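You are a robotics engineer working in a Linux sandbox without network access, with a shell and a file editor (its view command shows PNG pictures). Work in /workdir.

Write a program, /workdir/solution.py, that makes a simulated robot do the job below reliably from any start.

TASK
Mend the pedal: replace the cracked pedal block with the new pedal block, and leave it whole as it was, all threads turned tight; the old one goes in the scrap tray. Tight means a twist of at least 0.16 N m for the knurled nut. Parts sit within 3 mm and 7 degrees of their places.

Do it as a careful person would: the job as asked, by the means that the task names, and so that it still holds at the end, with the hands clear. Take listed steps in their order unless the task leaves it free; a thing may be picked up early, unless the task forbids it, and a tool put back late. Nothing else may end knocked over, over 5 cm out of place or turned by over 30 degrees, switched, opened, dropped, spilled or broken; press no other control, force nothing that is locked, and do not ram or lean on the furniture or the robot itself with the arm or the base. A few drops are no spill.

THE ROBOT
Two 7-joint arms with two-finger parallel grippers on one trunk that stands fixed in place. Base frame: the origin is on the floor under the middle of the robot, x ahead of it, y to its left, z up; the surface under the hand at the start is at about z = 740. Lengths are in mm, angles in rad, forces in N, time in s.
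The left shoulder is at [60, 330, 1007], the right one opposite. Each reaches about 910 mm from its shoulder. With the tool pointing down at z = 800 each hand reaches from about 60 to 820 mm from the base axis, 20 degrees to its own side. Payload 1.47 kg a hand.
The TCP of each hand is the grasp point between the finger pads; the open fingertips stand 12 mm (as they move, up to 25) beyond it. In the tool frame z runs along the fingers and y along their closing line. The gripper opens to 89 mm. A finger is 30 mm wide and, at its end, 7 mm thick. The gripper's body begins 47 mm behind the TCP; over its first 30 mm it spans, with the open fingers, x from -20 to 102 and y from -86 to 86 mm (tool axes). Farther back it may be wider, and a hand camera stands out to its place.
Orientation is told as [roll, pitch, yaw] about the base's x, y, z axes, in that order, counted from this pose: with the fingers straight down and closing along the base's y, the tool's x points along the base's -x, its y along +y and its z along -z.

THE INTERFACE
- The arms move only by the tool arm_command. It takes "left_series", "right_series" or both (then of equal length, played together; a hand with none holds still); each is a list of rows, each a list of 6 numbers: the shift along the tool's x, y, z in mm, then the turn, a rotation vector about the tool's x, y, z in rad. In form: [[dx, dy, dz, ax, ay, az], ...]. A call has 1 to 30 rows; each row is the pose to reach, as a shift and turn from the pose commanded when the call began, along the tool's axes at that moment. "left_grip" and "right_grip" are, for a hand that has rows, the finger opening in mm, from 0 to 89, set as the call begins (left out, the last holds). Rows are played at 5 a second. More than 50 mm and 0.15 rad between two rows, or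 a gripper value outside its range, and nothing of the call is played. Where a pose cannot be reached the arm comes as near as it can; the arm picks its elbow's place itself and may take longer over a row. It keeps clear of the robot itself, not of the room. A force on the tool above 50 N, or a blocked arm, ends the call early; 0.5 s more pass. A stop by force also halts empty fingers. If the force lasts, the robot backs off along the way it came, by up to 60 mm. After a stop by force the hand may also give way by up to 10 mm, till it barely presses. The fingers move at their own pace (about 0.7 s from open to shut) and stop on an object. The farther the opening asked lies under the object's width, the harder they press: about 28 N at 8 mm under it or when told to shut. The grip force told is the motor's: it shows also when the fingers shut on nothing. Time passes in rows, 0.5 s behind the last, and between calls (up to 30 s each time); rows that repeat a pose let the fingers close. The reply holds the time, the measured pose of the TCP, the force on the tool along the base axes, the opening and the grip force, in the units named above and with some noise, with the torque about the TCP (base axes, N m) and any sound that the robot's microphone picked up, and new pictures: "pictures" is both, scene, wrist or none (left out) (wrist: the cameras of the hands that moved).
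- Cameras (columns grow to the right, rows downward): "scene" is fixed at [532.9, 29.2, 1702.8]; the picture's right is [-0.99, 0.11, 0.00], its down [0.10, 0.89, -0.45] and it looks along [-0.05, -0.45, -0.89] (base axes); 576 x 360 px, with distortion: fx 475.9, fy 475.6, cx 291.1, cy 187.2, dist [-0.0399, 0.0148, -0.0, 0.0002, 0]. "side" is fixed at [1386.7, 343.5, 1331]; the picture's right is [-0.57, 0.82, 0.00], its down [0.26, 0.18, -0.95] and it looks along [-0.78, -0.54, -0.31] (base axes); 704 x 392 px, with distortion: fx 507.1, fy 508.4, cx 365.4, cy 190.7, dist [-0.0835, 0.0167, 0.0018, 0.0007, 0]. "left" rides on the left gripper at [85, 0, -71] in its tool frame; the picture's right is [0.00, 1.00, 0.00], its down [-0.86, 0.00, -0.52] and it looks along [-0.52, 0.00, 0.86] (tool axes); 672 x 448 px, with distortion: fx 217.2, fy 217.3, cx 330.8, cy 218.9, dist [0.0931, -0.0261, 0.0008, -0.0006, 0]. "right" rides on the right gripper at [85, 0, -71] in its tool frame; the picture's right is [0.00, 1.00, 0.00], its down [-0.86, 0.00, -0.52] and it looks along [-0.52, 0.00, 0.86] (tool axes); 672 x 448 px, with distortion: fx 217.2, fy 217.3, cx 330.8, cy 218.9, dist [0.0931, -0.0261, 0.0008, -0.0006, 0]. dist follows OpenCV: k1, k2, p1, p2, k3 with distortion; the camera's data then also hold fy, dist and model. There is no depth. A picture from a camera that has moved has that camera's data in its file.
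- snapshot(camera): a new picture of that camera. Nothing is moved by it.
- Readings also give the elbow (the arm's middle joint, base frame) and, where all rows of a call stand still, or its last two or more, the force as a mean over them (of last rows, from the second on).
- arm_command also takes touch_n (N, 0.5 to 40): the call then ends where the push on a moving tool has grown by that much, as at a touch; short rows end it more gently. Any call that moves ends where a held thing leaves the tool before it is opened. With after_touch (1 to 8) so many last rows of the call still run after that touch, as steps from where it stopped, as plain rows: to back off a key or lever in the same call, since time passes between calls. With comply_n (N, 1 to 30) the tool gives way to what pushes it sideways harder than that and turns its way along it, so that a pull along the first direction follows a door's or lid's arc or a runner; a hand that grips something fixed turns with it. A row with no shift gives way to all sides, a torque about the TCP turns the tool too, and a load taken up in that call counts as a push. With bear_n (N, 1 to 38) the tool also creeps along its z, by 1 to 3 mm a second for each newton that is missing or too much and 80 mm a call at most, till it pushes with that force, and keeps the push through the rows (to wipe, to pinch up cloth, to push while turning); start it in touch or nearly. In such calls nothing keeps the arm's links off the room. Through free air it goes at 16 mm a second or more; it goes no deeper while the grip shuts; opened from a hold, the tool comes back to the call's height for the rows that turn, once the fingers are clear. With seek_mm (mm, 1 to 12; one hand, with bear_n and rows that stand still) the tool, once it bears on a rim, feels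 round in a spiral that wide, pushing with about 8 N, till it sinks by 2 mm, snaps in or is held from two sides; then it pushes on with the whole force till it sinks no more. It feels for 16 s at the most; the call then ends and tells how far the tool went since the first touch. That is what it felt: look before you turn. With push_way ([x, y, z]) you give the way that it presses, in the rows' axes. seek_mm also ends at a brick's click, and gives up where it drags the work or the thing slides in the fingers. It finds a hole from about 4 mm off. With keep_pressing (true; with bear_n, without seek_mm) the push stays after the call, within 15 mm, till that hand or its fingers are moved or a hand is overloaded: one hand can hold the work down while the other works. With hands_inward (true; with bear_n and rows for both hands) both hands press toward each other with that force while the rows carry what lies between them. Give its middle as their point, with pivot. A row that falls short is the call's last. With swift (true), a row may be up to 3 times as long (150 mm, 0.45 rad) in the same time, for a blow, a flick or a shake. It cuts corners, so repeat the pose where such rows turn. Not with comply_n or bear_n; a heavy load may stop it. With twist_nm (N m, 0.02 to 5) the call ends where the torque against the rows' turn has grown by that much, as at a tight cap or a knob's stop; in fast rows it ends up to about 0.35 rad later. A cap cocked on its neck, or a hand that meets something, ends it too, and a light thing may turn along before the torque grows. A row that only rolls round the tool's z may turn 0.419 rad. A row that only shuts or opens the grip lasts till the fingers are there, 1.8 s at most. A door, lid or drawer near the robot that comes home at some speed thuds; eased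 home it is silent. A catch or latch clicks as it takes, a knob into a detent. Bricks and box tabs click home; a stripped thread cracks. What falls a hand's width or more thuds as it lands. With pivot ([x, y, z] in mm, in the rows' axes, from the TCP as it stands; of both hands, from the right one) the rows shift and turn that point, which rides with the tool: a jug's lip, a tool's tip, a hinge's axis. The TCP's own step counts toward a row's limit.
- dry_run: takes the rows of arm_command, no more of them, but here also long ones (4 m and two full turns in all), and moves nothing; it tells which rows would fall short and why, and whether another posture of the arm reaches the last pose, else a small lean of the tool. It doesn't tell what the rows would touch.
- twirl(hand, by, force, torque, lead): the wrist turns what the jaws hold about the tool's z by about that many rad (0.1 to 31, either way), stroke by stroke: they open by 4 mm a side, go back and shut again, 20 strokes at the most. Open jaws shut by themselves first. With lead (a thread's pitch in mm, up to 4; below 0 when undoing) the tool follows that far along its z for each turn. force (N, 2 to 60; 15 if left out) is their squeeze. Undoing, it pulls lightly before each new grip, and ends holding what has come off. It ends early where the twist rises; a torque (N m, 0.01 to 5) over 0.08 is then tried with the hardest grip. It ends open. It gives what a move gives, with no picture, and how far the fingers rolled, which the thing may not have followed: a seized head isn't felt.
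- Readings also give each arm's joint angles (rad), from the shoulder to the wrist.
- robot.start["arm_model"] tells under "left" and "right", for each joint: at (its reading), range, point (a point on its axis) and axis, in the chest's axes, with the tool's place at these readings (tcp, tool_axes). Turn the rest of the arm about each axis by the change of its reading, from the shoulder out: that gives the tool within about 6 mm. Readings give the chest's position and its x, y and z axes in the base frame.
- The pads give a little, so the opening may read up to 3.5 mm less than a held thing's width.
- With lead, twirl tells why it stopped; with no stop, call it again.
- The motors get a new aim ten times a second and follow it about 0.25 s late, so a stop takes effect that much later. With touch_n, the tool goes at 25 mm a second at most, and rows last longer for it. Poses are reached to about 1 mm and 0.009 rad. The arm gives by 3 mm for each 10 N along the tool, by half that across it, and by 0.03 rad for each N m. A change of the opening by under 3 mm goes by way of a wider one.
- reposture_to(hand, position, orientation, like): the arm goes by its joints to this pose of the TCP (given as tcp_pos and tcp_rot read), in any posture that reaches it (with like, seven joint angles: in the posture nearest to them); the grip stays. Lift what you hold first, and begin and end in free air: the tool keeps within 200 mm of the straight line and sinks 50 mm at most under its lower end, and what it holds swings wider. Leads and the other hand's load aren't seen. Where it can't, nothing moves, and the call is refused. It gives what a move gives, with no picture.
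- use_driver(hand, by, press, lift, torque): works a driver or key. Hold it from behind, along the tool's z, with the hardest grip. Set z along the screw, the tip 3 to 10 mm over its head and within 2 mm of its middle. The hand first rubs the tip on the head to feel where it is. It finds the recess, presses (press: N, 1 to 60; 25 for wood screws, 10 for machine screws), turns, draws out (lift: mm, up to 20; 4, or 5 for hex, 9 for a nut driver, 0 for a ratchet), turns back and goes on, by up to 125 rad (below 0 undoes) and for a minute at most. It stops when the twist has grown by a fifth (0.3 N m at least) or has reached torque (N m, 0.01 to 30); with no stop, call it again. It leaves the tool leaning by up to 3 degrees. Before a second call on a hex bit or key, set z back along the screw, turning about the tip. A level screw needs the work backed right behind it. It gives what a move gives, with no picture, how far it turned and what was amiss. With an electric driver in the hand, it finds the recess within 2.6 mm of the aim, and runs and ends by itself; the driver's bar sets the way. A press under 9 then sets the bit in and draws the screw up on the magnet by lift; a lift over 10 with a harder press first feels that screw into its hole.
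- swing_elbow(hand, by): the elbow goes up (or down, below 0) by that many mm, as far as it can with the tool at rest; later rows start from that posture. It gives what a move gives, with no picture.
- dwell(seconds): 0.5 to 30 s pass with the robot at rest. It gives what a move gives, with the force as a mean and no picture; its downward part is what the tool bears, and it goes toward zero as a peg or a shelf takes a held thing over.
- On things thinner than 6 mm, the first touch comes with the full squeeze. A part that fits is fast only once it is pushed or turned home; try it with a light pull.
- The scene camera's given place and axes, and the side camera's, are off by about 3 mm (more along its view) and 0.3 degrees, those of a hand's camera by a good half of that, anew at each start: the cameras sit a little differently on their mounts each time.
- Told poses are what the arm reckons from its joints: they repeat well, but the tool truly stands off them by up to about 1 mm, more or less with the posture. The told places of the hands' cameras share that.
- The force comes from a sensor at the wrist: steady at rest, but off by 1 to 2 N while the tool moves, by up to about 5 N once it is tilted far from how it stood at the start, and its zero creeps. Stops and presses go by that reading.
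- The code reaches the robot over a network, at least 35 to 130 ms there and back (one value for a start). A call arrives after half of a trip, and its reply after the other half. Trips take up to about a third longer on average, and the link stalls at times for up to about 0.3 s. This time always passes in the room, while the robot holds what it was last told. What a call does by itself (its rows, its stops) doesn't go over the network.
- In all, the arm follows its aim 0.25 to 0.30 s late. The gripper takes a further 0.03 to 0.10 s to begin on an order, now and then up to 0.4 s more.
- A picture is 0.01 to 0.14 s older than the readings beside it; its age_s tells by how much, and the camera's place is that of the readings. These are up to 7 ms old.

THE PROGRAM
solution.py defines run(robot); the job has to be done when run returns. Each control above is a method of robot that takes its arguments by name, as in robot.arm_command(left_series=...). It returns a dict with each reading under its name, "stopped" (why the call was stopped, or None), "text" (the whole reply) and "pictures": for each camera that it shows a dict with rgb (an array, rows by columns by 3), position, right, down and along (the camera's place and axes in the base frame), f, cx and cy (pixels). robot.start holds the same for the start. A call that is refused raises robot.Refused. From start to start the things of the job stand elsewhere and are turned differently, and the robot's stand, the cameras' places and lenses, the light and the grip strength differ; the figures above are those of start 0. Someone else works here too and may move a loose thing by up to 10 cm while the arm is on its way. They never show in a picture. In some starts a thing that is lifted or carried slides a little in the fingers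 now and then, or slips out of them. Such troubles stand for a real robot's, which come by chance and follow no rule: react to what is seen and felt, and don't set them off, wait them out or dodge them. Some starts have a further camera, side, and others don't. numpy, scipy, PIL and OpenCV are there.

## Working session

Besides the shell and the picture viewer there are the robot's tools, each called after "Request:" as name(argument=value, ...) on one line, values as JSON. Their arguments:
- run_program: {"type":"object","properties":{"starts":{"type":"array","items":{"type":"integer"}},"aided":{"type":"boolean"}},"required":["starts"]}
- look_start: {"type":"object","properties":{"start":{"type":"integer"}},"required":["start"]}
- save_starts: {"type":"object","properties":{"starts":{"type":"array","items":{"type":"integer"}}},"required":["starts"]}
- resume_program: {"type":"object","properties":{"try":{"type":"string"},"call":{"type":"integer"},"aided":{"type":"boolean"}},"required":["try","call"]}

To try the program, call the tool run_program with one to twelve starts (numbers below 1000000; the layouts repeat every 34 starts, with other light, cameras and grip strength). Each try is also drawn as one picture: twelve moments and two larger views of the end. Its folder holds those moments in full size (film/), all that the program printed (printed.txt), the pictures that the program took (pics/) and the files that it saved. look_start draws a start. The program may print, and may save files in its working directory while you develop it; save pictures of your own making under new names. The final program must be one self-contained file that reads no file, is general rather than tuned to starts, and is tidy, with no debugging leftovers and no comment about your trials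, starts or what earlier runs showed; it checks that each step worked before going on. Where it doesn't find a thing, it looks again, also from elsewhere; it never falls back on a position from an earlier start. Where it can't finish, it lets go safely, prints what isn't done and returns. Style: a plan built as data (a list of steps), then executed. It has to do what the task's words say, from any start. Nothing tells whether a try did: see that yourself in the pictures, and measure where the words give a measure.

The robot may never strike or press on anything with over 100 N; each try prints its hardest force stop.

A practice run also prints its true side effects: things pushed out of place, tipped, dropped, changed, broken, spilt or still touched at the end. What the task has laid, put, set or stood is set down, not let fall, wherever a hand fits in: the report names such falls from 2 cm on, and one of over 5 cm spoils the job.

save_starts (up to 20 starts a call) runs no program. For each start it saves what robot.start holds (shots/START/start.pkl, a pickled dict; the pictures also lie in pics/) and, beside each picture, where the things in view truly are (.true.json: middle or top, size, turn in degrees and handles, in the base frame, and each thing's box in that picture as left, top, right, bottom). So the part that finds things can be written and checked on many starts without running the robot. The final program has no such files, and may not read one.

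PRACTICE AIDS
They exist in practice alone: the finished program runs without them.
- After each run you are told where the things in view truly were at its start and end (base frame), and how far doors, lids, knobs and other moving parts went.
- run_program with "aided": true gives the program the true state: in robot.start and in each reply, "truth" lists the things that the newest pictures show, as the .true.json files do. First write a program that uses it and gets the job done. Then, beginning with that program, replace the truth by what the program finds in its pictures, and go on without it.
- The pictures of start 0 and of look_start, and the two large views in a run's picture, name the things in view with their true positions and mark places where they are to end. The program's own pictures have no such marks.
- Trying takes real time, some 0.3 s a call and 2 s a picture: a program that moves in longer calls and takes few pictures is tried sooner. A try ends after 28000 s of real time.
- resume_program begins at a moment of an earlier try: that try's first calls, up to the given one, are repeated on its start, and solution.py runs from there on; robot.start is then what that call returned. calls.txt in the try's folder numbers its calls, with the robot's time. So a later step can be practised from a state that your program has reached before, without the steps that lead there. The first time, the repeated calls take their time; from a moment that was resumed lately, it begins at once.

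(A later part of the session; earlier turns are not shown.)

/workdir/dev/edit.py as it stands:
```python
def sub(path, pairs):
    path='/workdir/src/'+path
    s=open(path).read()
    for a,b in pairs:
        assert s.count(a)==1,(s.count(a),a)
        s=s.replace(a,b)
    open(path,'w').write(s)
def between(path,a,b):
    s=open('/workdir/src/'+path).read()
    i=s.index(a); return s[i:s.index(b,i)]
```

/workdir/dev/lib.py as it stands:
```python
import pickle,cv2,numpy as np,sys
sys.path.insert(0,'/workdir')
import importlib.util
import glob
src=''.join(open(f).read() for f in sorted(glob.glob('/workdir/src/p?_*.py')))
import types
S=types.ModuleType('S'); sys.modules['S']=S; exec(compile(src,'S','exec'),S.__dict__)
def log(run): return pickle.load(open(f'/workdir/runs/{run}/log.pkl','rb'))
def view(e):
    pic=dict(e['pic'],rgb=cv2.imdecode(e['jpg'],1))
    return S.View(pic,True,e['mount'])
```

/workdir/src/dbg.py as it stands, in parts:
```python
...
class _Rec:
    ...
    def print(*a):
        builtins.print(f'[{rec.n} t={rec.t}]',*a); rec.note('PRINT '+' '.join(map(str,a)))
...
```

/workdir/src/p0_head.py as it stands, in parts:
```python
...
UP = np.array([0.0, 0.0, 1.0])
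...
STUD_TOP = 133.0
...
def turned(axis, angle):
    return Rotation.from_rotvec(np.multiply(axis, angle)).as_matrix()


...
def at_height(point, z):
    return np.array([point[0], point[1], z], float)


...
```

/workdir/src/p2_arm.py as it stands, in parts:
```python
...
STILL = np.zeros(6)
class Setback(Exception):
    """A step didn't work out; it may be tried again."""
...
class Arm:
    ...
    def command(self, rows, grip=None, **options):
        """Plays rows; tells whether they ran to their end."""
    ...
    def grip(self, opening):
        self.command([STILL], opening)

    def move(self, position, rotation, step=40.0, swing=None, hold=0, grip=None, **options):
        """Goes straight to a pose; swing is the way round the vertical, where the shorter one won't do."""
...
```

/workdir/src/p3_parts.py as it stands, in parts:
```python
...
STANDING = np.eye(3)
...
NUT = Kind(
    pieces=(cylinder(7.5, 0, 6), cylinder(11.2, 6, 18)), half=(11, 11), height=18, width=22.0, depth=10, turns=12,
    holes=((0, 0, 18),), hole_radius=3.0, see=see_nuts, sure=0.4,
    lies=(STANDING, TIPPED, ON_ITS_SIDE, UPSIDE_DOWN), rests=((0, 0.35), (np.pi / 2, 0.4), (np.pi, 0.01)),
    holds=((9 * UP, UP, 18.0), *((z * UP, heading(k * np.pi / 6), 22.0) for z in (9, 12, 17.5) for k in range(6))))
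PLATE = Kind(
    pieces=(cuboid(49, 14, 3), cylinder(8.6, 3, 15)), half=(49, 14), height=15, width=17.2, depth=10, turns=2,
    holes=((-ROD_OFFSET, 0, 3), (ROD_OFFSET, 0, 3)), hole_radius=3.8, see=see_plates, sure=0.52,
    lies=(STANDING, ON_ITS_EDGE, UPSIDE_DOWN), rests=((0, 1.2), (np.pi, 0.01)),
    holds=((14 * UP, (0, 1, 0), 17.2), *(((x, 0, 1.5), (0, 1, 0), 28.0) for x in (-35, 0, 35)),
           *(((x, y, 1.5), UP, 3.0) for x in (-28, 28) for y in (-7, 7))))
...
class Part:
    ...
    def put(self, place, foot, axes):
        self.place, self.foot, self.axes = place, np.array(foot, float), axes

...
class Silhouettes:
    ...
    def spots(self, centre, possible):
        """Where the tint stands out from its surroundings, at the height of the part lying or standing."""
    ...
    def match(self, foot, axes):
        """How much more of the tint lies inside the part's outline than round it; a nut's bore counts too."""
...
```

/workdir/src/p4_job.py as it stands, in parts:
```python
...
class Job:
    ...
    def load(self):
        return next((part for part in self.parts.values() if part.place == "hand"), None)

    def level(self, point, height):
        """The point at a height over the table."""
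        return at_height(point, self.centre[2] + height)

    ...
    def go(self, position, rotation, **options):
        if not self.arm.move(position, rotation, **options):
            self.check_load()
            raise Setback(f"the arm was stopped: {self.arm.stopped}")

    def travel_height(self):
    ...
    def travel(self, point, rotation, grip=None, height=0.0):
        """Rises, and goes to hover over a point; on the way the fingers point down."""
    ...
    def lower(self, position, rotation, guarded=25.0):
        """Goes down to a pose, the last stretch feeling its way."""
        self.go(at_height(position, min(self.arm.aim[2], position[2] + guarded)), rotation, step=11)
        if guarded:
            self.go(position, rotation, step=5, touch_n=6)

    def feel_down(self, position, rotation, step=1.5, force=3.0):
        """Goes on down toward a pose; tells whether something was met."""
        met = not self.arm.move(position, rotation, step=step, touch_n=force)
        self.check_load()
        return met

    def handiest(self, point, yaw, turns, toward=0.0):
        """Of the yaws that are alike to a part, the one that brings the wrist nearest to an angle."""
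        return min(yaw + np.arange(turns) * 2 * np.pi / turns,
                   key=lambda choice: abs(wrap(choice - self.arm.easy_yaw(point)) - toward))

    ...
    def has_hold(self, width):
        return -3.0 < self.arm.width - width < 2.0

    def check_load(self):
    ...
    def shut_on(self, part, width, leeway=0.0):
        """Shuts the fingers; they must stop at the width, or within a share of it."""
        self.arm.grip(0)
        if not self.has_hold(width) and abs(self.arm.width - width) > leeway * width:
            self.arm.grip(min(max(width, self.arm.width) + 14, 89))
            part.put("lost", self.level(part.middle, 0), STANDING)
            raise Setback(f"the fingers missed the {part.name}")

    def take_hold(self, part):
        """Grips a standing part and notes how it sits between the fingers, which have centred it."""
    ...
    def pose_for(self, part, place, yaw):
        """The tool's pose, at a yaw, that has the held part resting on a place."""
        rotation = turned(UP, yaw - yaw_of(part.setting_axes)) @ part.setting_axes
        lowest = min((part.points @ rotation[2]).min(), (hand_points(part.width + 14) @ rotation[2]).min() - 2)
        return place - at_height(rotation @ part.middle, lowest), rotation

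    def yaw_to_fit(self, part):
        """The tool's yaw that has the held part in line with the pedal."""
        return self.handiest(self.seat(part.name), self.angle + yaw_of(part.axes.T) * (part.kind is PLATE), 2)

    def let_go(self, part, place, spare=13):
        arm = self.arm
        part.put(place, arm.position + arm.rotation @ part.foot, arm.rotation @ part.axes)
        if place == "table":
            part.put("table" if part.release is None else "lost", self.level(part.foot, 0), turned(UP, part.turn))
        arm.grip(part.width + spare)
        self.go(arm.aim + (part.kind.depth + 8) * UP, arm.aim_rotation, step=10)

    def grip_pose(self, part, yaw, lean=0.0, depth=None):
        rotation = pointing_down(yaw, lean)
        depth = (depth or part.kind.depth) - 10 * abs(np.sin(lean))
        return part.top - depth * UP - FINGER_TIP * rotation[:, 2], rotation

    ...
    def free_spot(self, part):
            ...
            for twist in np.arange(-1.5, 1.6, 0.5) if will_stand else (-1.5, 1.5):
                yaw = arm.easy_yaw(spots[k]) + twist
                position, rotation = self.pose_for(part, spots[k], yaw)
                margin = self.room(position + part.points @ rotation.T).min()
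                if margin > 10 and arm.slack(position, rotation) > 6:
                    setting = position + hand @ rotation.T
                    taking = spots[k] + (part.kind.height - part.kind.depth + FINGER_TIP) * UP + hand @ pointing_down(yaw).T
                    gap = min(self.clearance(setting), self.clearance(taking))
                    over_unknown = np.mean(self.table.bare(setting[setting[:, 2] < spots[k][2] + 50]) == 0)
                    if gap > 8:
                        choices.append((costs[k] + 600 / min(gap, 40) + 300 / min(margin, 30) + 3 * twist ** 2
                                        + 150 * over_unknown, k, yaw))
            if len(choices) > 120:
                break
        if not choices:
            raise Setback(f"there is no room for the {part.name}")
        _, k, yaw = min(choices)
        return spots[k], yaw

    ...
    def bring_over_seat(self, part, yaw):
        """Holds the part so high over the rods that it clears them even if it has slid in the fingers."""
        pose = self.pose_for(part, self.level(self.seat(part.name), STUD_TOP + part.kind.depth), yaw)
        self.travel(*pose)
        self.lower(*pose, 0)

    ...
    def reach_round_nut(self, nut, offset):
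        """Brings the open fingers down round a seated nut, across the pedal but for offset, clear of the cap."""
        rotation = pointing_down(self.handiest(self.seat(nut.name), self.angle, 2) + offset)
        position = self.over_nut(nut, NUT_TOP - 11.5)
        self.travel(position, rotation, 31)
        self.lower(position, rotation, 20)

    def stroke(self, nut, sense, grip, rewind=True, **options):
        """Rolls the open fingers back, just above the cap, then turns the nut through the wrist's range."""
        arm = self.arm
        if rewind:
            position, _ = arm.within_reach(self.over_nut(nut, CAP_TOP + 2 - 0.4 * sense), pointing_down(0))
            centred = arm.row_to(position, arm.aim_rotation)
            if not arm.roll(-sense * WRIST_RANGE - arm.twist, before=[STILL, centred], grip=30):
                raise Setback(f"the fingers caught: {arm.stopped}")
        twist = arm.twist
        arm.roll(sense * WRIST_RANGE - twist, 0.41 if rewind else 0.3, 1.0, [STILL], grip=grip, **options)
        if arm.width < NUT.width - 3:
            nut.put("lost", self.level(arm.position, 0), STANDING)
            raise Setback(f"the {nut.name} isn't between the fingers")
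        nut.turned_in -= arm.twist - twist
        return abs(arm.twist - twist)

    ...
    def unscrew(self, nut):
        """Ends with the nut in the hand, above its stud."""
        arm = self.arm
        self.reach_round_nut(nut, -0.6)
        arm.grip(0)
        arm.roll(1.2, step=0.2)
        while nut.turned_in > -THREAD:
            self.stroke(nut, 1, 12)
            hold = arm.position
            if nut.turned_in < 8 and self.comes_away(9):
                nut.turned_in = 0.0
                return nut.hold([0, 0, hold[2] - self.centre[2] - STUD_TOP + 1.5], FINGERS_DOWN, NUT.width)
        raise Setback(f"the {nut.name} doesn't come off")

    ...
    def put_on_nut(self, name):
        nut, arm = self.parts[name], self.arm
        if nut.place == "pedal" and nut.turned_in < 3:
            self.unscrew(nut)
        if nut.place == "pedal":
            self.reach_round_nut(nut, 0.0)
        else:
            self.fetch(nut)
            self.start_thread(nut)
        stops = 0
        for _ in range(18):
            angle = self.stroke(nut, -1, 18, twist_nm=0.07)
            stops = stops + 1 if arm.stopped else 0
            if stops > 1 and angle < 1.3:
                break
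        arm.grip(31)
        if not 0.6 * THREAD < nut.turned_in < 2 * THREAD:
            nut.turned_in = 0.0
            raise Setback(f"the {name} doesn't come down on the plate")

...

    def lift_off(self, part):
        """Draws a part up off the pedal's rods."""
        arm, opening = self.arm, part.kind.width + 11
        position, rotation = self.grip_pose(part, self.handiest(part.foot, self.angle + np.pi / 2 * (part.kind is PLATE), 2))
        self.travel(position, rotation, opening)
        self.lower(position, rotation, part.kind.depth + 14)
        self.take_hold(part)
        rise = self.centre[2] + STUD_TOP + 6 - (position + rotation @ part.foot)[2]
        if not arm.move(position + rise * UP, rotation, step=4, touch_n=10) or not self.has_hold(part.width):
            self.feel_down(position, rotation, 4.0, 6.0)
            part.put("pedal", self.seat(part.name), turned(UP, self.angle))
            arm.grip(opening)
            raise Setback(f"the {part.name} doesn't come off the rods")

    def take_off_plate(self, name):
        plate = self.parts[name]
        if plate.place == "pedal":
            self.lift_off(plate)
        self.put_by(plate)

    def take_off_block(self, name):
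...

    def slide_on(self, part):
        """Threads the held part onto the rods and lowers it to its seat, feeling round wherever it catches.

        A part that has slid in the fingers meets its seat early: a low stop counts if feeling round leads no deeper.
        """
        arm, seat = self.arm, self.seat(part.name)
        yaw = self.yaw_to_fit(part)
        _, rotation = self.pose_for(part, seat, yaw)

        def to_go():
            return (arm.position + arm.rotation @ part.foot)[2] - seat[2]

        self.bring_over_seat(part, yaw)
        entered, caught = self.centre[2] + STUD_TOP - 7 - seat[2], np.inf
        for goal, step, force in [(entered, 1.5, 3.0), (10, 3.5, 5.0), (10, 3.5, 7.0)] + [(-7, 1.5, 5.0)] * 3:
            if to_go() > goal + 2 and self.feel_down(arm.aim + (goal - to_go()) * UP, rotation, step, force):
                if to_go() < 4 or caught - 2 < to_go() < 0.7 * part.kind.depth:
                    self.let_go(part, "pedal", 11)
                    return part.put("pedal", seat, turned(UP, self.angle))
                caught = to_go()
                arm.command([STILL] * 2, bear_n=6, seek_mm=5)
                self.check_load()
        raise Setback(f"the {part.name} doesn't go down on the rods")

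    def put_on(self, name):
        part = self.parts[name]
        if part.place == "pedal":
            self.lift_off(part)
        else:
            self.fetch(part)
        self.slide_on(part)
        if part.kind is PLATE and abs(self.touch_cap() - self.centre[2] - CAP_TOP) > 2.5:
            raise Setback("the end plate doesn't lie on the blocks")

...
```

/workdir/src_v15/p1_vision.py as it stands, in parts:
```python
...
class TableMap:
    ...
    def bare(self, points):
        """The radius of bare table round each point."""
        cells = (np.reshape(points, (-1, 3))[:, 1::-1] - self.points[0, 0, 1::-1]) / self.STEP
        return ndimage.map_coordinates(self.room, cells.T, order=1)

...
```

```bash
cd /workdir && f(){ awk -v a=$2 -v b=$3 '$1>=a && $1<=b' runs/018_start$1/trace.txt | sed 's/_find_fallen.//; s/_bring.//; s/left_//g; s/stopped in row/row/; s/(the readings.*//; s/(left hand): the//' | cut -c1-${4:-250}; }; f 153 218 237; echo; f 168 122 146 330
```

```text
218 t=448.1 put_on_nut.start_thread.stroke.roll {'twist_nm': 0.12} rows=18 p=[582.1, 101.4, 904.2] r=[0.0, -0.009, -0.099] F=[1.9, -2.6, -0.4] w=22.1 gf=27.9 q7=-2.286
219 t=449.4 put_on_nut.start_thread.comes_away {'touch_n': 3.5} rows=4 p=[582.1, 101.3, 904.2] r=[0.002, -0.009, -0.103] F=[-0.2, -0.5, 0.2] w=22.1 gf=28.2 q7=-2.29 STOP row 4  force on the tool changed by as much as was asked; the commanded pose now
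220 t=453.2 put_on_nut.stroke.roll {'grip': 30.0} rows=15 p=[581.4, 102.8, 905.2] r=[0.002, -0.002, -1.431] F=[-0.5, 0.2, -0.3] w=30.0 gf=0.2 q7=2.281
221 t=458.4 put_on_nut.stroke.roll {'twist_nm': 0.07, 'grip': 18.0} rows=14 p=[581.2, 101.6, 904.6] r=[-0.002, -0.005, -0.091] F=[-2.5, -1.5, -0.1] w=22.4 gf=17.8 q7=-2.283
222 t=462.3 put_on_nut.stroke.roll {'grip': 30.0} rows=15 p=[581.8, 102.1, 905.7] r=[0.003, 0.003, -1.434] F=[-1.0, 0.1, -0.1] w=29.7 gf=0.1 q7=2.274
223 t=467.5 put_on_nut.stroke.roll {'twist_nm': 0.07, 'grip': 18.0} rows=14 p=[581.7, 101.4, 905.0] r=[-0.004, -0.002, -0.078] F=[-3.5, -1.5, -0.6] w=21.6 gf=16.2 q7=-2.278
224 t=471.3 put_on_nut.stroke.roll {'grip': 30.0} rows=15 p=[582.5, 102.0, 905.8] r=[0.004, 0.0, -1.428] F=[-0.6, 0.0, -0.4] w=30.0 gf=0.0 q7=2.278
225 t=476.4 put_on_nut.stroke.roll {'twist_nm': 0.07, 'grip': 18.0} rows=14 p=[581.6, 101.6, 904.6] r=[-0.004, -0.002, -0.08] F=[-3.2, -2.0, -0.3] w=22.4 gf=18.0 q7=-2.278
226 t=480.3 put_on_nut.stroke.roll {'grip': 30.0} rows=15 p=[582.0, 101.8, 905.6] r=[0.004, 0.0, -1.431] F=[-0.6, -0.1, -0.1] w=30.5 gf=0.0 q7=2.274
227 t=485.7 put_on_nut.stroke.roll {'twist_nm': 0.07, 'grip': 18.0} rows=14 p=[582.0, 101.7, 904.4] r=[-0.004, 0.0, -0.08] F=[-3.0, -1.9, -0.3] w=22.1 gf=15.4 q7=-2.276
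228 t=489.6 put_on_nut.stroke.roll {'grip': 30.0} rows=15 p=[581.9, 101.9, 905.4] r=[0.007, 0.004, -1.429] F=[-0.9, -0.1, -0.2] w=30.0 gf=0.0 q7=2.283
229 t=494.2 put_on_nut.stroke.roll {'twist_nm': 0.07, 'grip': 18.0} rows=14 p=[582.5, 101.4, 904.8] r=[0.0, -0.005, -0.082] F=[0.7, -2.7, -0.6] w=21.6 gf=17.9 q7=-2.276
230 t=498.0 put_on_nut.stroke.roll {'grip': 30.0} rows=15 p=[582.6, 101.8, 905.3] r=[0.002, -0.002, -1.437] F=[-0.9, 0.1, -0.2] w=30.0 gf=0.1 q7=2.276
231 t=503.4 put_on_nut.stroke.roll {'twist_nm': 0.07, 'grip': 18.0} rows=14 p=[581.9, 101.5, 904.1] r=[-0.002, 0.0, -0.084] F=[-3.4, -1.3, -0.3] w=22.4 gf=18.3 q7=-2.283
232 t=507.3 put_on_nut.stroke.roll {'grip': 30.0} rows=15 p=[582.6, 102.2, 905.6] r=[0.002, -0.002, -1.423] F=[-0.5, 0.4, -0.3] w=29.7 gf=0.0 q7=2.279
233 t=511.3 put_on_nut.stroke.roll {'twist_nm': 0.07, 'grip': 18.0} rows=14 p=[582.1, 101.5, 904.6] r=[-0.003, 0.0, 1.328] F=[-0.3, -0.4, -0.3] w=21.6 gf=16.4 q7=-0.983 STOP row 11  torque grew by the amount asked; the commanded pose is now the measu
234 t=514.3 put_on_nut.stroke.roll {'grip': 30.0} rows=11 p=[581.2, 102.2, 906.2] r=[0.003, -0.001, -1.31] F=[-0.8, 0.3, -0.1] w=30.0 gf=0.2 q7=2.393
235 t=515.6 put_on_nut.stroke.roll {'twist_nm': 0.07, 'grip': 18.0} rows=14 p=[582.0, 100.9, 907.9] r=[0.009, -0.003, -1.321] F=[-1.6, 0.3, 4.0] w=15.1 gf=0.1 q7=2.384 STOP row 2  torque grew by the amount asked; the commanded pose is now the measure
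236 t=517.0 put_on_nut.fetch.put_by.find_fallen.look_round.travel.rise {} rows=1 p=[582.1, 101.3, 924.8] r=[0.004, -0.002, -1.321] F=[-0.7, -0.1, -0.2] w=17.6 gf=0.0 q7=2.374
237 t=519.9 put_on_nut.fetch.put_by.find_fallen.look_round.travel.sweep.roll {'grip': 60.0} rows=11 p=[582.0, 101.3, 925.5] r=[-0.005, 0.002, 0.829] F=[-0.8, -0.1, -0.1] w=59.9 gf=0.1 q7=-1.466

122 t=261.2 put_on.fetch.pick_up.take_hold.shut_on.grip {'grip': 0.0} rows=1 p=[456.5, 161.6, 807.8] r=[-0.005, 0.002, -2.276] F=[-0.1, -0.1, -0.8] w=24.5 gf=28.1 q7=1.264
123 PIC12 put_on.fetch.pick_up.take_hold
124 t=262.5 put_on.fetch.pick_up {} rows=3 p=[456.4, 161.6, 827.2] r=[-0.005, 0.002, -2.276] F=[-0.3, 0.4, -1.1] w=24.5 gf=27.6 q7=1.267
125 t=264.8 put_on.slide_on.bring_over_seat.travel.rise {} rows=8 p=[455.9, 161.6, 969.4] r=[-0.001, 0.004, -2.276] F=[0.0, 0.1, -1.2] w=24.1 gf=27.5 q7=1.276
126 t=266.2 put_on.slide_on.bring_over_seat.travel.sweep {} rows=4 p=[535.1, 54.1, 969.7] r=[-0.002, 0.005, -2.361] F=[0.3, 0.2, -0.5] w=24.1 gf=27.5 q7=1.316
127 t=267.1 put_on.slide_on.bring_over_seat.lower {} rows=1 p=[534.9, 54.5, 969.1] r=[-0.002, 0.005, -2.361] F=[0.1, 0.4, -1.2] w=24.1 gf=28.0 q7=1.316
128 PIC13 put_on.slide_on.held pedal block off(tool)=[-1.   1.4 22.4] tilt=8
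129 t=269.2 put_on.slide_on.feel_down {'touch_n': 3.0} rows=24 p=[535.3, 54.2, 962.9] r=[-0.002, 0.005, -2.361] F=[0.7, 0.3, -0.5] w=24.1 gf=27.7 q7=1.316 STOP row 7  force on the tool changed by as much as was asked; the commanded pose now lies on the row's line, as far along as the tool got
130 t=276.2 put_on.slide_on {'bear_n': 6, 'seek_mm': 5} rows=2 p=[538.3, 57.4, 947.8] r=[-0.009, 0.016, -2.363] F=[0.0, 0.3, 0.0] w=24.1 gf=27.5 q7=1.316 STOP row 2 (left hand): it sank and bears again, or is held from two sides; the commanded pose is now the measured one TEXT t: 276.2
131 t=277.3 put_on.slide_on.feel_down {'touch_n': 5.0} rows=23 p=[538.4, 57.4, 947.5] r=[-0.007, 0.014, -2.363] F=[-0.1, 0.1, -1.0] w=24.1 gf=27.8 q7=1.316 STOP row 3  force on the tool changed by as much as was asked; the commanded pose now lies on the row's line, as far along as the tool got
132 t=292.1 put_on.slide_on {'bear_n': 6, 'seek_mm': 5} rows=2 p=[535.4, 56.0, 941.7] r=[-0.002, 0.01, -2.375] F=[0.2, -0.9, 0.3] w=24.1 gf=27.7 q7=1.306 STOP row 2 (left hand): it sank and bears again, or is held from two sides; the commanded pose is now the measured one TEXT t: 292.1
133 t=293.3 put_on.slide_on.feel_down {'touch_n': 7.0} rows=22 p=[535.5, 56.2, 941.3] r=[0.0, 0.008, -2.374] F=[-0.2, -1.0, -0.9] w=24.1 gf=27.6 q7=1.304 STOP row 3  force on the tool changed by as much as was asked; the commanded pose now lies on the row's line, as far along as the tool got
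134 t=314.1 put_on.slide_on {'bear_n': 6, 'seek_mm': 5} rows=2 p=[533.2, 52.1, 879.3] r=[-0.014, 0.012, -2.382] F=[-0.2, -0.6, 0.2] w=24.1 gf=27.6 q7=1.316 STOP row 2 (left hand): it sank and bears again, or is held from two sides; the commanded pose is now the measured one TEXT t: 314.1
135 t=315.5 put_on.slide_on.feel_down {'touch_n': 5.0} rows=20 p=[533.4, 51.9, 879.4] r=[-0.016, 0.012, -2.382] F=[-0.3, -0.4, -0.5] w=24.1 gf=27.9 q7=1.316 STOP row 4  force on the tool changed by as much as was asked; the commanded pose now lies on the row's line, as far along as the tool got
136 t=323.0 put_on.slide_on {'bear_n': 6, 'seek_mm': 5} rows=2 p=[531.5, 51.6, 879.1] r=[-0.003, 0.03, -2.373] F=[0.8, -0.7, 0.1] w=24.1 gf=27.6 q7=1.342 STOP row 2 (left hand): it sank and bears again, or is held from two sides; the commanded pose is now the measured one TEXT t: 323.0
137 t=324.4 put_on.slide_on.feel_down {'touch_n': 5.0} rows=19 p=[531.9, 51.9, 879.1] r=[-0.004, 0.025, -2.372] F=[-0.2, 0.1, 0.2] w=24.1 gf=27.5 q7=1.339 STOP row 4  force on the tool changed by as much as was asked; the commanded pose now lies on the row's line, as far along as the tool got
138 t=341.6 put_on.slide_on {'bear_n': 6, 'seek_mm': 5} rows=2 p=[532.8, 52.5, 879.2] r=[0.0, 0.019, -2.354] F=[-4.3, -5.9, 3.1] w=24.1 gf=27.9 q7=1.346 TEXT t: 341.6
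139 t=342.9 put_on.slide_on.feel_down {'touch_n': 5.0} rows=19 p=[532.7, 52.4, 879.2] r=[0.002, 0.017, -2.356] F=[-0.5, -0.4, 0.0] w=24.1 gf=27.8 q7=1.346 STOP row 4  force on the tool changed by as much as was asked; the commanded pose now lies on the row's line, as far along as the tool got
140 t=360.2 put_on.slide_on {'bear_n': 6, 'seek_mm': 5} rows=2 p=[531.1, 51.6, 879.2] r=[0.012, 0.045, -2.351] F=[11.6, -10.0, 0.3] w=24.1 gf=27.8 q7=1.377 TEXT t: 360.2
141 t=362.3 put_on.fetch.put_by.set_aside.travel.rise {} rows=5 p=[529.4, 52.3, 923.6] r=[-0.007, 0.042, -2.355] F=[8.1, -5.0, -3.7] w=24.1 gf=28.1 q7=1.368 STOP row 5  force on the tool passed its limit at 59 N 
142 t=364.1 put_on.fetch.put_by.set_aside.travel.rise {} rows=3 p=[529.5, 51.9, 925.4] r=[-0.002, 0.04, -2.36] F=[5.9, -4.0, -6.1] w=24.1 gf=27.9 q7=1.361 STOP row 3  force on the tool passed its limit at 57 N 
143 t=365.9 put_on.fetch.put_by.set_aside.travel.rise {} rows=3 p=[527.7, 52.9, 968.8] r=[-0.018, 0.037, -2.358] F=[0.0, 0.0, -1.5] w=24.1 gf=27.7 q7=1.356
144 t=367.3 put_on.fetch.put_by.set_aside.travel.sweep.roll {} rows=3 p=[528.1, 53.1, 969.1] r=[-0.035, 0.01, 3.028] F=[0.6, -0.3, -1.5] w=24.1 gf=27.6 q7=0.475
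145 t=369.1 put_on.fetch.put_by.set_aside.travel.sweep {} rows=6 p=[580.9, 270.2, 970.1] r=[-0.01, -0.011, 3.023] F=[0.0, 0.0, -1.1] w=0.0 gf=21.3 q7=0.0
146 t=370.8 put_on.fetch.put_by.find_fallen.look_round.travel.sweep.roll {'grip': 60.0} rows=5 p=[581.0, 270.7, 969.8] r=[0.014, -0.009, 1.127] F=[-0.4, -0.2, -0.7] w=60.1 gf=0.2 q7=-1.873
```

```bash
cd /workdir && f(){ awk -v a=$2 -v b=$3 '$1>=a && $1<=b' runs/018_start$1/trace.txt | sed 's/_find_fallen.//; s/_bring.//; s/left_//g; s/stopped in row/row/; s/(the readings.*//; s/(left hand): the//' | cut -c1-${4:-250}; }; f 147 188 205 170; python - <<'E'
import sys; sys.path.insert(0,'/workdir/dev')
from t_ways import *
L=log('018_start147'); last=None
for i,e in enumerate(L):
    pl,ft,_=e['parts']['second nut']
    T=[t['centre'] for t in e['truth'] if t['name']=='knurled nut']
    if e['n']<245: print(i,e['n'],e['tag'][-28:],pl,None if ft is None else ft[:2].round(),[t[:2] for t in T if t[2]<800])
E
```

```text
188 t=366.3 put_on.touch_cap.feel_down {'touch_n': 3.0} rows=14 p=[559.2, 77.2, 901.8] r=[-0.002, -0.002, -2.355] F=[-0.1, -0.1, 0.6] w=9.9 gf=0.3 q7=1.276 STOP row 10  f
189 t=367.3 put_on.touch_cap.rise {} rows=2 p=[558.6, 77.6, 926.9] r=[0.0, -0.002, -2.355] F=[0.1, 0.0, 0.0] w=9.6 gf=0.1 q7=1.274
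190 t=368.8 put_on_nut.fetch.pick_up.travel.sweep {'grip': 36.0} rows=4 p=[452.5, 150.3, 926.2] r=[0.002, 0.0, -2.569] F=[0.2, -0.3, 0.2] w=35.6 gf=0.0 q7=0.997
191 PIC23 put_on_nut.fetch.pick_up.look
192 t=372.0 put_on_nut.fetch.pick_up.lower {} rows=11 p=[452.2, 150.8, 808.1] r=[-0.001, -0.002, -2.567] F=[0.0, -0.3, 0.4] w=35.6 gf=0.1 q7=1.018
193 PIC24 put_on_nut.fetch.pick_up.look
194 t=378.6 put_on_nut.fetch.put_by.take_fallen.travel.rise {} rows=6 p=[452.7, 150.8, 926.5] r=[0.002, 0.002, -2.576] F=[-0.3, -0.1, -0.1] w=35.6 gf=0.1 q7=0.988
195 t=380.1 put_on_nut.fetch.put_by.take_fallen.travel.sweep.roll {'grip': 38.0} rows=4 p=[452.8, 150.6, 926.8] r=[0.004, 0.0, -0.997] F=[0.2, -0.3, -0.3] w=37.7 gf=0.1 q
196 t=381.1 put_on_nut.fetch.put_by.take_fallen.travel.sweep {'grip': 38.0} rows=2 p=[514.3, 137.5, 926.5] r=[0.002, 0.002, -1.002] F=[-0.3, -0.3, 0.4] w=37.7 gf=0.0 q7=2
197 t=382.5 put_on_nut.fetch.put_by.take_fallen.travel {} rows=4 p=[513.5, 137.4, 927.2] r=[0.0, -0.451, -1.005] F=[-0.3, 0.5, -0.1] w=37.7 gf=0.0 q7=2.039
198 t=385.6 put_on_nut.fetch.put_by.take_fallen.lower {} rows=12 p=[514.2, 136.9, 803.4] r=[0.0, -0.45, -1.003] F=[-0.1, 0.7, -0.2] w=37.7 gf=0.1 q7=1.646
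199 t=388.4 put_on_nut.fetch.put_by.take_fallen.feel_down {'touch_n': 5.0} rows=11 p=[514.0, 136.9, 777.4] r=[0.0, -0.45, -1.005] F=[-0.1, 0.5, -0.4] w=37.7 gf=0.0 q7=1.5
200 t=389.4 put_on_nut.fetch.put_by.take_fallen.shut_on.grip {'grip': 0.0} rows=1 p=[514.1, 136.9, 777.4] r=[0.0, -0.449, -1.005] F=[0.1, 0.7, -0.1] w=22.1 gf=27.7 q7=1.5
201 t=390.6 put_on_nut.fetch.put_by.take_fallen {} rows=3 p=[513.9, 137.0, 796.5] r=[0.0, -0.449, -1.003] F=[0.0, 0.8, -0.8] w=22.1 gf=27.9 q7=1.618
202 t=393.9 put_on_nut.fetch.put_by.set_aside.travel.rise {} rows=8 p=[514.0, 137.3, 942.5] r=[0.0, -0.45, -1.003] F=[0.0, 0.4, -0.8] w=22.1 gf=27.9 q7=2.072
203 t=395.3 put_on_nut.fetch.put_by.set_aside.travel {} rows=4 p=[513.7, 137.1, 941.7] r=[0.007, -0.002, -1.0] F=[0.1, -0.4, 0.0] w=22.1 gf=27.9 q7=2.562
204 t=397.1 put_on_nut.fetch.put_by.set_aside.travel.sweep.roll {} rows=6 p=[513.5, 136.4, 941.3] r=[0.0, 0.004, 2.96] F=[0.1, 0.0, -0.1] w=22.1 gf=27.8 q7=0.246
205 t=398.5 put_on_nut.fetch.put_by.set_aside.travel.sweep {} rows=4 p=[591.6, 231.9, 941.5] r=[0.0, 0.004, 2.96] F=[-0.5, -0.6, -0.1] w=22.1 gf=27.8 q7=0.035
0 4 find_pedal.look_from_above unseen None []
1 7 measure_pedal unseen None []
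2 10 measure_pedal unseen None []
3 13 measure_pedal unseen None []
4 46 ff_nut.put_by.set_aside.look pedal [536.  54.] []
5 79 ff_nut.put_by.set_aside.look hand [0. 0.] [[511.0, 197.0]]
6 94 _plate.put_by.set_aside.look table [452. 150.] [[511.0, 197.0], [452.0, 150.0]]
7 109 scrap.bring_over_tray.look table [452. 150.] [[511.0, 197.0], [452.0, 150.0]]
8 112 scrap.bring_over_tray.look table [453. 150.] [[511.0, 197.0], [452.0, 150.0]]
9 114 scrap.bring_over_tray.look table [453. 150.] [[511.0, 197.0], [452.0, 150.0]]
10 120 scrap.look table [453. 150.] [[511.0, 197.0], [452.0, 150.0]]
11 124 put_on.fetch.pick_up.look table [451. 148.] [[511.0, 197.0], [452.0, 150.0]]
12 126 put_on.fetch.pick_up.look table [451. 150.] [[511.0, 197.0], [452.0, 150.0]]
13 130 t_on.fetch.pick_up.take_hold table [451. 149.] [[511.0, 197.0], [452.0, 150.0]]
14 137 .fetch.put_by.set_aside.look table [451. 149.] [[511.0, 197.0], [452.0, 150.0]]
15 145 put_on.fetch.pick_up.look table [454. 150.] [[511.0, 197.0], [452.0, 150.0]]
16 147 put_on.fetch.pick_up.look table [453. 150.] [[511.0, 197.0], [452.0, 150.0]]
17 151 t_on.fetch.pick_up.take_hold table [453. 150.] [[511.0, 197.0], [452.0, 150.0]]
18 157 put_on.slide_on._bring table [453. 150.] [[511.0, 197.0], [452.0, 150.0]]
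19 166 put_on.fetch.pick_up.look table [453. 150.] [[511.0, 197.0], [452.0, 150.0]]
20 168 put_on.fetch.pick_up.look table [453. 150.] [[511.0, 197.0], [452.0, 150.0]]
21 172 t_on.fetch.pick_up.take_hold table [453. 150.] [[511.0, 197.0], [452.0, 150.0]]
22 178 put_on.slide_on._bring table [453. 150.] [[511.0, 197.0], [452.0, 150.0]]
23 191 ut_on_nut.fetch.pick_up.look table [453. 150.] [[511.0, 197.0], [452.0, 150.0]]
24 193 ut_on_nut.fetch.pick_up.look table [453. 151.] [[511.0, 197.0], [518.0, 130.0]]
25 207 .fetch.put_by.set_aside.look hand [ 8. -0.] [[511.0, 197.0]]
26 217 allen.find_fallen.look_round lost [583. 233.] [[511.0, 197.0], [583.0, 233.0]]
27 220 allen.find_fallen.look_round lost [583. 233.] [[511.0, 197.0], [583.0, 233.0]]
28 223 allen.find_fallen.look_round lost [583. 233.] [[511.0, 197.0], [583.0, 233.0]]
29 228 en.confirm_fallen.look_round lost [583. 233.] [[511.0, 197.0], [583.0, 233.0]]
30 234 en.confirm_fallen.look_round lost [583. 233.] [[511.0, 197.0], [583.0, 233.0]]
31 240 en.confirm_fallen.look_round lost [583. 233.] [[511.0, 197.0], [583.0, 233.0]]
32 244 ut_on_nut.fetch.pick_up.look table [583. 232.] [[511.0, 197.0], [583.0, 233.0]]
```

```bash
cd /workdir && cat > dev/t_z.py <<'E'
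import re,glob,pickle,numpy as np
for d in sorted(glob.glob('/workdir/runs/01[58]_*')):
    L=pickle.load(open(d+'/log.pkl','rb')); z0=L[-1]['centre'][2]; o={}
    for l in open(d+'/trace.txt'):
        m=re.match(r"\d+ t=\S+ (\S+stroke.roll) (\{.*?\}) rows=\d+ p=\[(.*?)\].*F=\[(.*?)\] w=(\S+)",l)
        if not m or 'start_thread' in m[1]: continue
        k=('on' if 'put_on_nut.stroke' in m[1] else 'off')+('R' if '30.0' in m[2] else 'S')
        o.setdefault(k,[]).append((float(m[3].split(',')[2])-z0-25,float(m[4].split(',')[2]),'STOP' in l))
    print(d[-6:],'z0 %.1f'%z0,' | '.join(f"{k} {min(x[0] for x in v):.1f}..{max(x[0] for x in v):.1f} Fz<{max(x[1] for x in v):.1f} st{sum(x[2] for x in v)}" for k,v in sorted(o.items())))
E
python dev/t_z.py
```

```text
art103 z0 740.9 offR 138.2..139.4 Fz<0.5 st0 | offS 139.0..140.1 Fz<2.7 st0 | onR 137.9..140.0 Fz<0.3 st0 | onS 137.9..139.5 Fz<0.2 st4
art105 z0 740.6 offR 137.9..139.3 Fz<0.7 st0 | offS 138.6..139.8 Fz<0.4 st0 | onR 139.0..140.0 Fz<0.4 st0 | onS 138.1..139.4 Fz<0.4 st4
art106 z0 740.0 offR 138.0..139.2 Fz<0.3 st0 | offS 139.1..140.2 Fz<3.0 st0 | onR 138.8..140.5 Fz<0.2 st0 | onS 137.6..139.4 Fz<1.7 st4
art108 z0 739.5 offR 137.6..140.1 Fz<0.3 st0 | offS 138.7..140.4 Fz<2.1 st0 | onR 138.6..139.9 Fz<0.5 st0 | onS 138.6..139.9 Fz<2.7 st4
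art110 z0 739.7 offR 138.1..138.9 Fz<0.3 st0 | offS 139.0..140.0 Fz<1.1 st0 | onR 139.0..139.9 Fz<0.7 st0 | onS 138.6..139.7 Fz<1.3 st5
art111 z0 739.1 offR 138.0..139.2 Fz<0.7 st0 | offS 139.0..140.0 Fz<0.8 st0 | onR 138.7..140.2 Fz<0.2 st0 | onS 138.1..139.3 Fz<0.8 st4
art112 z0 740.6 offR 138.0..139.1 Fz<0.2 st0 | offS 138.8..140.0 Fz<0.3 st0 | onR 138.9..140.2 Fz<0.5 st0 | onS 138.4..139.8 Fz<0.7 st4
art113 z0 738.6 offR 138.1..139.2 Fz<0.8 st0 | offS 138.7..139.9 Fz<1.0 st0
art114 z0 739.3 offR 138.1..139.2 Fz<0.2 st0 | offS 138.8..140.0 Fz<0.3 st0 | onR 138.7..140.0 Fz<0.3 st0 | onS 138.2..139.5 Fz<2.6 st3
art121 z0 738.3 offR 137.8..139.3 Fz<0.5 st0 | offS 138.4..139.9 Fz<1.5 st0 | onR 138.9..140.3 Fz<0.5 st0 | onS 138.8..139.8 Fz<3.1 st3
art125 z0 740.1 offR 138.0..139.3 Fz<0.1 st0 | offS 138.8..140.2 Fz<0.5 st0 | onR 138.7..140.6 Fz<-0.4 st0 | onS 138.6..139.6 Fz<-0.1 st4
tart81 z0 738.3 offR 137.7..139.8 Fz<0.4 st0 | offS 138.7..140.9 Fz<0.8 st0 | onR 138.7..140.1 Fz<1.1 st0 | onS 138.0..139.1 Fz<1.6 st4
art137 z0 740.4 offR 138.2..139.1 Fz<0.0 st0 | offS 139.0..140.2 Fz<1.8 st0 | onR 138.8..139.8 Fz<-0.3 st0 | onS 137.8..139.7 Fz<-0.3 st7
art143 z0 739.1 offR 138.1..139.2 Fz<0.0 st0 | offS 138.7..139.7 Fz<0.8 st0 | onR 138.9..140.2 Fz<-0.1 st0 | onS 138.3..140.0 Fz<1.9 st5
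art147 z0 740.7 offR 138.0..139.2 Fz<0.4 st0 | offS 138.8..139.9 Fz<0.4 st0 | onR 138.8..139.8 Fz<0.3 st0 | onS 138.0..139.5 Fz<0.5 st4
art148 z0 740.3 offR 138.1..139.1 Fz<0.0 st0 | offS 138.9..139.8 Fz<1.4 st0 | onR 138.8..139.9 Fz<-0.2 st0 | onS 137.8..139.7 Fz<1.0 st4
art149 z0 739.5 offR 137.9..139.4 Fz<0.4 st0 | offS 138.8..140.1 Fz<1.9 st0 | onR 138.6..139.9 Fz<0.5 st0 | onS 138.4..139.4 Fz<2.5 st4
art150 z0 740.8 offR 138.0..139.2 Fz<0.3 st0 | offS 138.8..139.8 Fz<0.6 st0 | onR 138.7..140.1 Fz<0.2 st0 | onS 138.2..139.3 Fz<0.5 st4
art153 z0 741.1 offR 137.4..139.1 Fz<0.2 st0 | offS 138.8..139.9 Fz<2.2 st0 | onR 139.1..140.1 Fz<-0.1 st0 | onS 138.0..141.8 Fz<4.0 st4
art159 z0 739.9 offR 138.2..139.6 Fz<0.6 st0 | offS 139.3..140.1 Fz<2.1 st0 | onR 138.5..140.1 Fz<0.6 st0 | onS 138.1..139.3 Fz<0.8 st4
art166 z0 739.3 offR 137.7..139.0 Fz<0.2 st0 | offS 138.8..140.1 Fz<2.6 st0 | onR 139.1..140.3 Fz<0.5 st0 | onS 138.1..139.5 Fz<0.5 st6
art167 z0 738.4 offR 137.9..139.3 Fz<0.3 st0 | offS 138.7..139.8 Fz<0.1 st0 | onR 138.7..139.7 Fz<0.3 st0 | onS 138.4..139.8 Fz<2.1 st4
art168 z0 740.1 offR 137.8..139.3 Fz<0.1 st0 | offS 138.9..140.1 Fz<0.5 st0 | onR 138.5..139.9 Fz<-0.7 st0 | onS 138.0..139.5 Fz<0.5 st4
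art169 z0 739.5 offR 137.7..139.4 Fz<0.3 st0 | offS 139.0..140.1 Fz<0.4 st0 | onR 138.6..140.0 Fz<0.5 st0 | onS 138.3..139.5 Fz<1.5 st6
```

```bash
cd /workdir && cat > /tmp/e3.py <<'E'
import sys; sys.path.insert(0,'/workdir/dev')
from edit import *
sub('p4_job.py',[
('''over_unknown = np.mean(self.table.bare(setting[setting[:, 2] < spots[k][2] + 50]) == 0)''',
 '''over_unknown = np.sum((self.table.bare(setting) == 0) & (setting[:, 2] < spots[k][2] + 50))'''),
('+ 150 * over_unknown, k, yaw))','+ 1.5 * over_unknown, k, yaw))'),
('''            nut.put("lost", self.level(arm.position, 0), STANDING)
            raise Setback(f"the {nut.name} isn't between the fingers")
''','''            self.check_load()
            raise Setback(f"the {nut.name} isn't between the fingers")
'''),
('''        self.reach_round_nut(nut, -0.6)
        arm.grip(0)
''','''        self.reach_round_nut(nut, -0.6)
        self.shut_on(nut, NUT.width)
'''),
('''            self.reach_round_nut(nut, 0.0)
        else:
''','''            self.reach_round_nut(nut, 0.0)
            self.shut_on(nut, NUT.width)
        else:
'''),
(between('p4_job.py','    def lift_off(','    def take_off_plate('),
'''    def lift_off(self, part):
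        """Grips a part that sits on the pedal's rods, and draws it off them."""
        yaw = self.handiest(part.foot, self.angle + np.pi / 2 * (part.kind is PLATE), 2)
        position, rotation = self.grip_pose(part, yaw)
        self.travel(position, rotation, part.kind.width + 11)
        self.lower(position, rotation, part.kind.depth + 14)
        self.take_hold(part)
        self.draw_off(part, position, rotation)

    def draw_off(self, part, position, rotation):
        """Lifts the held part gently off the rods, straight up from the tool's pose at its seat, or puts it back."""
        arm, seat = self.arm, self.seat(part.name)
        above = position + (self.level(seat, STUD_TOP + 6) - seat)
        if not arm.move(above, rotation, step=4, touch_n=10) or not self.has_hold(part.width):
            self.feel_down(position, rotation, 4.0, 6.0)
            part.put("pedal", seat, turned(UP, self.angle))
            arm.grip(part.width + 11)
            raise Setback(f"the {part.name} doesn't come off the rods")

'''),
(between('p4_job.py','    def slide_on(','    def put_on(self'),
'''    def slide_on(self, part):
        """Threads the held part onto the rods and lowers it to its seat, feeling round wherever it catches.

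        A part that has slid in the fingers meets its seat early: a low stop counts if feeling round leads no deeper.
        """
        arm, seat = self.arm, self.seat(part.name)
        yaw = self.yaw_to_fit(part)
        position, rotation = self.pose_for(part, seat, yaw)
        self.bring_over_seat(part, yaw)
        rods, caught = self.centre[2] + STUD_TOP - seat[2], np.inf
        for goal, step, force in [(rods - 7, 1.5, 3.0), (10, 3.5, 5.0), (10, 3.5, 7.0)] + [(-7, 1.5, 5.0)] * 3:
            target = at_height(arm.aim, position[2] + goal)
            if arm.position[2] > target[2] + 2 and self.feel_down(target, rotation, step, force):
                to_go = arm.position[2] - position[2]
                if to_go > rods + 8:
                    part.foot = part.foot + (to_go - rods) * UP
                    raise Setback(f"the {part.name} has slid in the fingers")
                if to_go < 4 or caught - 2 < to_go < part.kind.depth - 3:
                    self.let_go(part, "pedal", 11)
                    return part.put("pedal", seat, turned(UP, self.angle))
                caught = to_go
                arm.command([STILL] * 2, bear_n=6, seek_mm=5)
                self.check_load()
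        self.go(at_height(position, arm.aim[2]), rotation, step=2)
        self.draw_off(part, position, rotation)
        raise Setback(f"the {part.name} doesn't go down on the rods")

'''),
])
E
python /tmp/e3.py && grep -n "def pose_for" -A6 src/p4_job.py
```

```text
222:    def pose_for(self, part, place, yaw):
223-        """The tool's pose, at a yaw, that has the held part resting on a place."""
224-        rotation = turned(UP, yaw - yaw_of(part.setting_axes)) @ part.setting_axes
225-        lowest = min((part.points @ rotation[2]).min(), (hand_points(part.width + 14) @ rotation[2]).min() - 2)
226-        return place - at_height(rotation @ part.middle, lowest), rotation
227-
228-    def yaw_to_fit(self, part):
```

```bash
cd /workdir && cat > /tmp/e4.py <<'E'
import sys; sys.path.insert(0,'/workdir/dev')
from edit import *
sub('p4_job.py',[
('rods, caught = self.centre[2] + STUD_TOP - seat[2], np.inf','line, rods, caught = position, self.centre[2] + STUD_TOP - seat[2], np.inf'),
('target = at_height(arm.aim, position[2] + goal)','target = at_height(line, position[2] + goal)'),
('part.foot = part.foot + (to_go - rods) * UP','part.foot = part.foot + [0, 0, to_go - rods]'),
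('''                caught = to_go
                arm.command([STILL] * 2, bear_n=6, seek_mm=5)
''','''                arm.command([STILL] * 2, bear_n=6, seek_mm=5)
                line, caught = arm.aim, to_go
'''),
])
E
python /tmp/e4.py; f(){ awk -v a=$2 -v b=$3 '$1>=a && $1<=b' runs/018_start$1/trace.txt | sed 's/_find_fallen.//; s/_bring.//; s/left_//g; s/stopped in row/row/; s/(the readings.*//; s/(left hand): the//' | cut -c1-${4:-250}; }; f 168 243 250 190; f 168 283 289 190; f 169 86 96 190; f 169 180 185 190; grep -h "twirl" runs/018_*/trace.txt | sed 's/.*torque.: \([0-9.]*\).*STOP/\1/; s/.*torque.: \([0-9.]*\).*/\1 nostop/' | cut -c1-110 | sed 's/[0-9]\.[0-9]* rad/X rad/; s/fingers rolled.*//' | sort | uniq -c
```

```text
243 PIC32 put_on.fetch.pick_up.look
244 t=530.8 put_on.fetch.pick_up.lower {} rows=1 p=[702.1, 198.0, 805.0] r=[0.0, 0.002, -2.838] F=[0.0, -0.3, -0.2] w=31.3 gf=0.1 q7=0.492
245 t=532.9 put_on.fetch.pick_up.lower {'touch_n': 6} rows=7 p=[701.9, 198.1, 770.3] r=[0.0, 0.002, -2.838] F=[-0.2, -0.1, -0.4] w=31.3 gf=0.1 q7=0.492
246 t=534.1 put_on.fetch.pick_up.take_hold.shut_on.grip {'grip': 0.0} rows=1 p=[701.9, 198.1, 770.4] r=[-0.002, 0.002, -2.838] F=[0.1, -0.2, -0.1] w=17.3 gf=27.6 q7=0.492
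247 PIC33 put_on.fetch.pick_up.take_hold
248 t=535.5 put_on.fetch.pick_up {} rows=3 p=[701.8, 197.8, 790.1] r=[0.0, 0.002, -2.838] F=[-0.3, 0.1, -1.6] w=17.3 gf=27.8 q7=0.492
249 t=537.5 put_on.slide_on.bring_over_seat.travel.rise {} rows=8 p=[701.6, 197.5, 896.4] r=[-0.002, 0.0, -2.838] F=[0.8, -0.3, -1.1] w=0.0 gf=20.7 q7=0.496 STOP row 8  held thing left the t
250 t=538.6 put_on.fetch.put_by.find_fallen.look_round.travel.rise {} rows=2 p=[701.8, 197.0, 927.4] r=[0.0, 0.002, -2.838] F=[0.2, 0.2, -0.7] w=0.0 gf=21.4 q7=0.497
283 t=589.9 put_on.fetch.pick_up.lower {} rows=1 p=[701.0, 198.3, 804.8] r=[-0.002, 0.004, -2.894] F=[0.3, 0.1, -0.8] w=31.3 gf=0.2 q7=0.442
284 t=591.9 put_on.fetch.pick_up.lower {'touch_n': 6} rows=7 p=[701.8, 198.1, 770.4] r=[-0.002, 0.004, -2.894] F=[0.1, -0.2, -0.8] w=31.3 gf=0.1 q7=0.442
285 t=592.9 put_on.fetch.pick_up.take_hold.shut_on.grip {'grip': 0.0} rows=1 p=[701.4, 198.2, 769.9] r=[-0.002, 0.004, -2.894] F=[0.3, -0.2, -0.7] w=17.3 gf=28.5 q7=0.442
286 PIC42 put_on.fetch.pick_up.take_hold
287 t=594.3 put_on.fetch.pick_up {} rows=3 p=[701.5, 198.4, 790.4] r=[-0.002, 0.004, -2.894] F=[0.3, 0.0, -0.9] w=0.0 gf=20.7 q7=0.442
288 t=595.1 put_on.slide_on.bring_over_seat.travel.rise {} rows=8 p=[701.5, 198.4, 790.5] r=[-0.002, 0.004, -2.894] F=[0.5, 0.5, -0.5] w=0.0 gf=21.5 q7=0.442 STOP row 2  held thing left the 
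289 t=597.1 put_on.fetch.put_by.find_fallen.look_round.travel.rise {} rows=7 p=[700.8, 198.1, 925.2] r=[-0.002, 0.002, -2.894] F=[0.6, 0.2, -1.3] w=0.0 gf=21.4 q7=0.443
86 t=200.0 take_off_plate.lift_off.travel.sweep {'grip': 28.2} rows=4 p=[594.3, 43.8, 925.2] r=[-0.005, -0.002, 2.356] F=[0.0, 1.1, -0.3] w=28.1 gf=0.0 q7=-0.339
87 t=200.7 take_off_plate.lift_off.lower {} rows=1 p=[594.0, 42.2, 915.8] r=[-0.004, 0.0, 2.358] F=[0.0, 0.2, 0.5] w=28.1 gf=0.0 q7=-0.339
88 t=202.3 take_off_plate.lift_off.lower {'touch_n': 6} rows=5 p=[594.2, 42.5, 891.1] r=[-0.004, 0.0, 2.358] F=[-0.6, 0.2, 0.2] w=28.1 gf=0.2 q7=-0.34
89 t=203.3 take_off_plate.lift_off.take_hold.shut_on.grip {'grip': 0.0} rows=1 p=[594.3, 42.6, 891.2] r=[0.004, 0.005, 2.358] F=[-0.1, 0.6, 0.2] w=17.0 gf=27.6 q7=-0.346
90 t=204.8 take_off_plate.lift_off {'touch_n': 10} rows=5 p=[594.1, 42.3, 908.5] r=[0.004, 0.004, 2.358] F=[0.1, 0.1, -0.3] w=17.0 gf=28.2 q7=-0.344
91 t=206.3 take_off_plate.put_by.set_aside.travel.rise {} rows=2 p=[594.4, 42.2, 930.3] r=[0.004, 0.005, 2.358] F=[0.1, 0.2, 0.6] w=0.0 gf=22.7 q7=-0.34
92 t=207.1 take_off_plate.put_by.set_aside.travel.sweep.roll {} rows=3 p=[594.0, 42.2, 930.0] r=[-0.004, 0.0, 2.43] F=[-0.4, 0.1, 0.5] w=0.0 gf=22.5 q7=-0.264 STOP row 2  held thing left the
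93 t=208.4 take_off_plate.lift_off.travel.sweep {'grip': 28.2} rows=1 p=[594.6, 42.5, 925.9] r=[0.0, 0.003, 2.36] F=[0.0, -0.1, 0.1] w=28.1 gf=0.0 q7=-0.332
94 t=209.3 take_off_plate.lift_off.lower {} rows=1 p=[594.8, 42.5, 915.4] r=[0.001, 0.002, 2.36] F=[0.2, -0.4, 0.6] w=28.1 gf=0.1 q7=-0.333
95 t=210.9 take_off_plate.lift_off.lower {'touch_n': 6} rows=5 p=[594.8, 42.0, 891.3] r=[0.002, 0.0, 2.36] F=[-0.4, -0.1, 0.6] w=28.1 gf=0.1 q7=-0.333
96 t=211.8 take_off_plate.lift_off.take_hold.shut_on.grip {'grip': 0.0} rows=1 p=[594.7, 42.0, 891.3] r=[0.003, 0.0, 2.36] F=[-0.3, 0.2, 0.4] w=17.0 gf=27.5 q7=-0.335
180 PIC20 put_on_nut.fetch.pick_up.take_hold
181 t=341.1 put_on_nut.fetch.pick_up {} rows=3 p=[619.4, 186.8, 792.3] r=[0.002, -0.002, 2.869] F=[0.1, -0.2, -0.2] w=21.5 gf=27.9 q7=-0.061
182 t=343.3 put_on_nut.start_thread.bring_over_seat.travel.rise {} rows=8 p=[619.8, 187.3, 932.3] r=[0.002, -0.004, 2.869] F=[0.2, 0.0, -0.6] w=21.5 gf=27.8 q7=-0.047
183 t=345.0 put_on_nut.start_thread.bring_over_seat.travel.sweep.roll {} rows=5 p=[619.7, 186.2, 932.7] r=[0.0, -0.003, -1.687] F=[0.0, 0.0, -0.1] w=0.0 gf=22.6 q7=1.604
184 t=345.8 put_on_nut.start_thread.bring_over_seat.travel.sweep {} rows=5 p=[619.4, 184.7, 933.3] r=[0.0, -0.005, -1.691] F=[-0.8, -0.3, -0.1] w=0.0 gf=22.5 q7=1.602 STOP row 1  held thing 
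185 t=348.1 put_on_nut.fetch.put_by.find_fallen.look_round.travel.sweep.roll {'grip': 60.0} rows=9 p=[619.8, 185.8, 933.3] r=[-0.004, 0.0, 0.989] F=[0.2, 0.1, 0.0] w=60.3 gf=0.0 q7=-1.848
```

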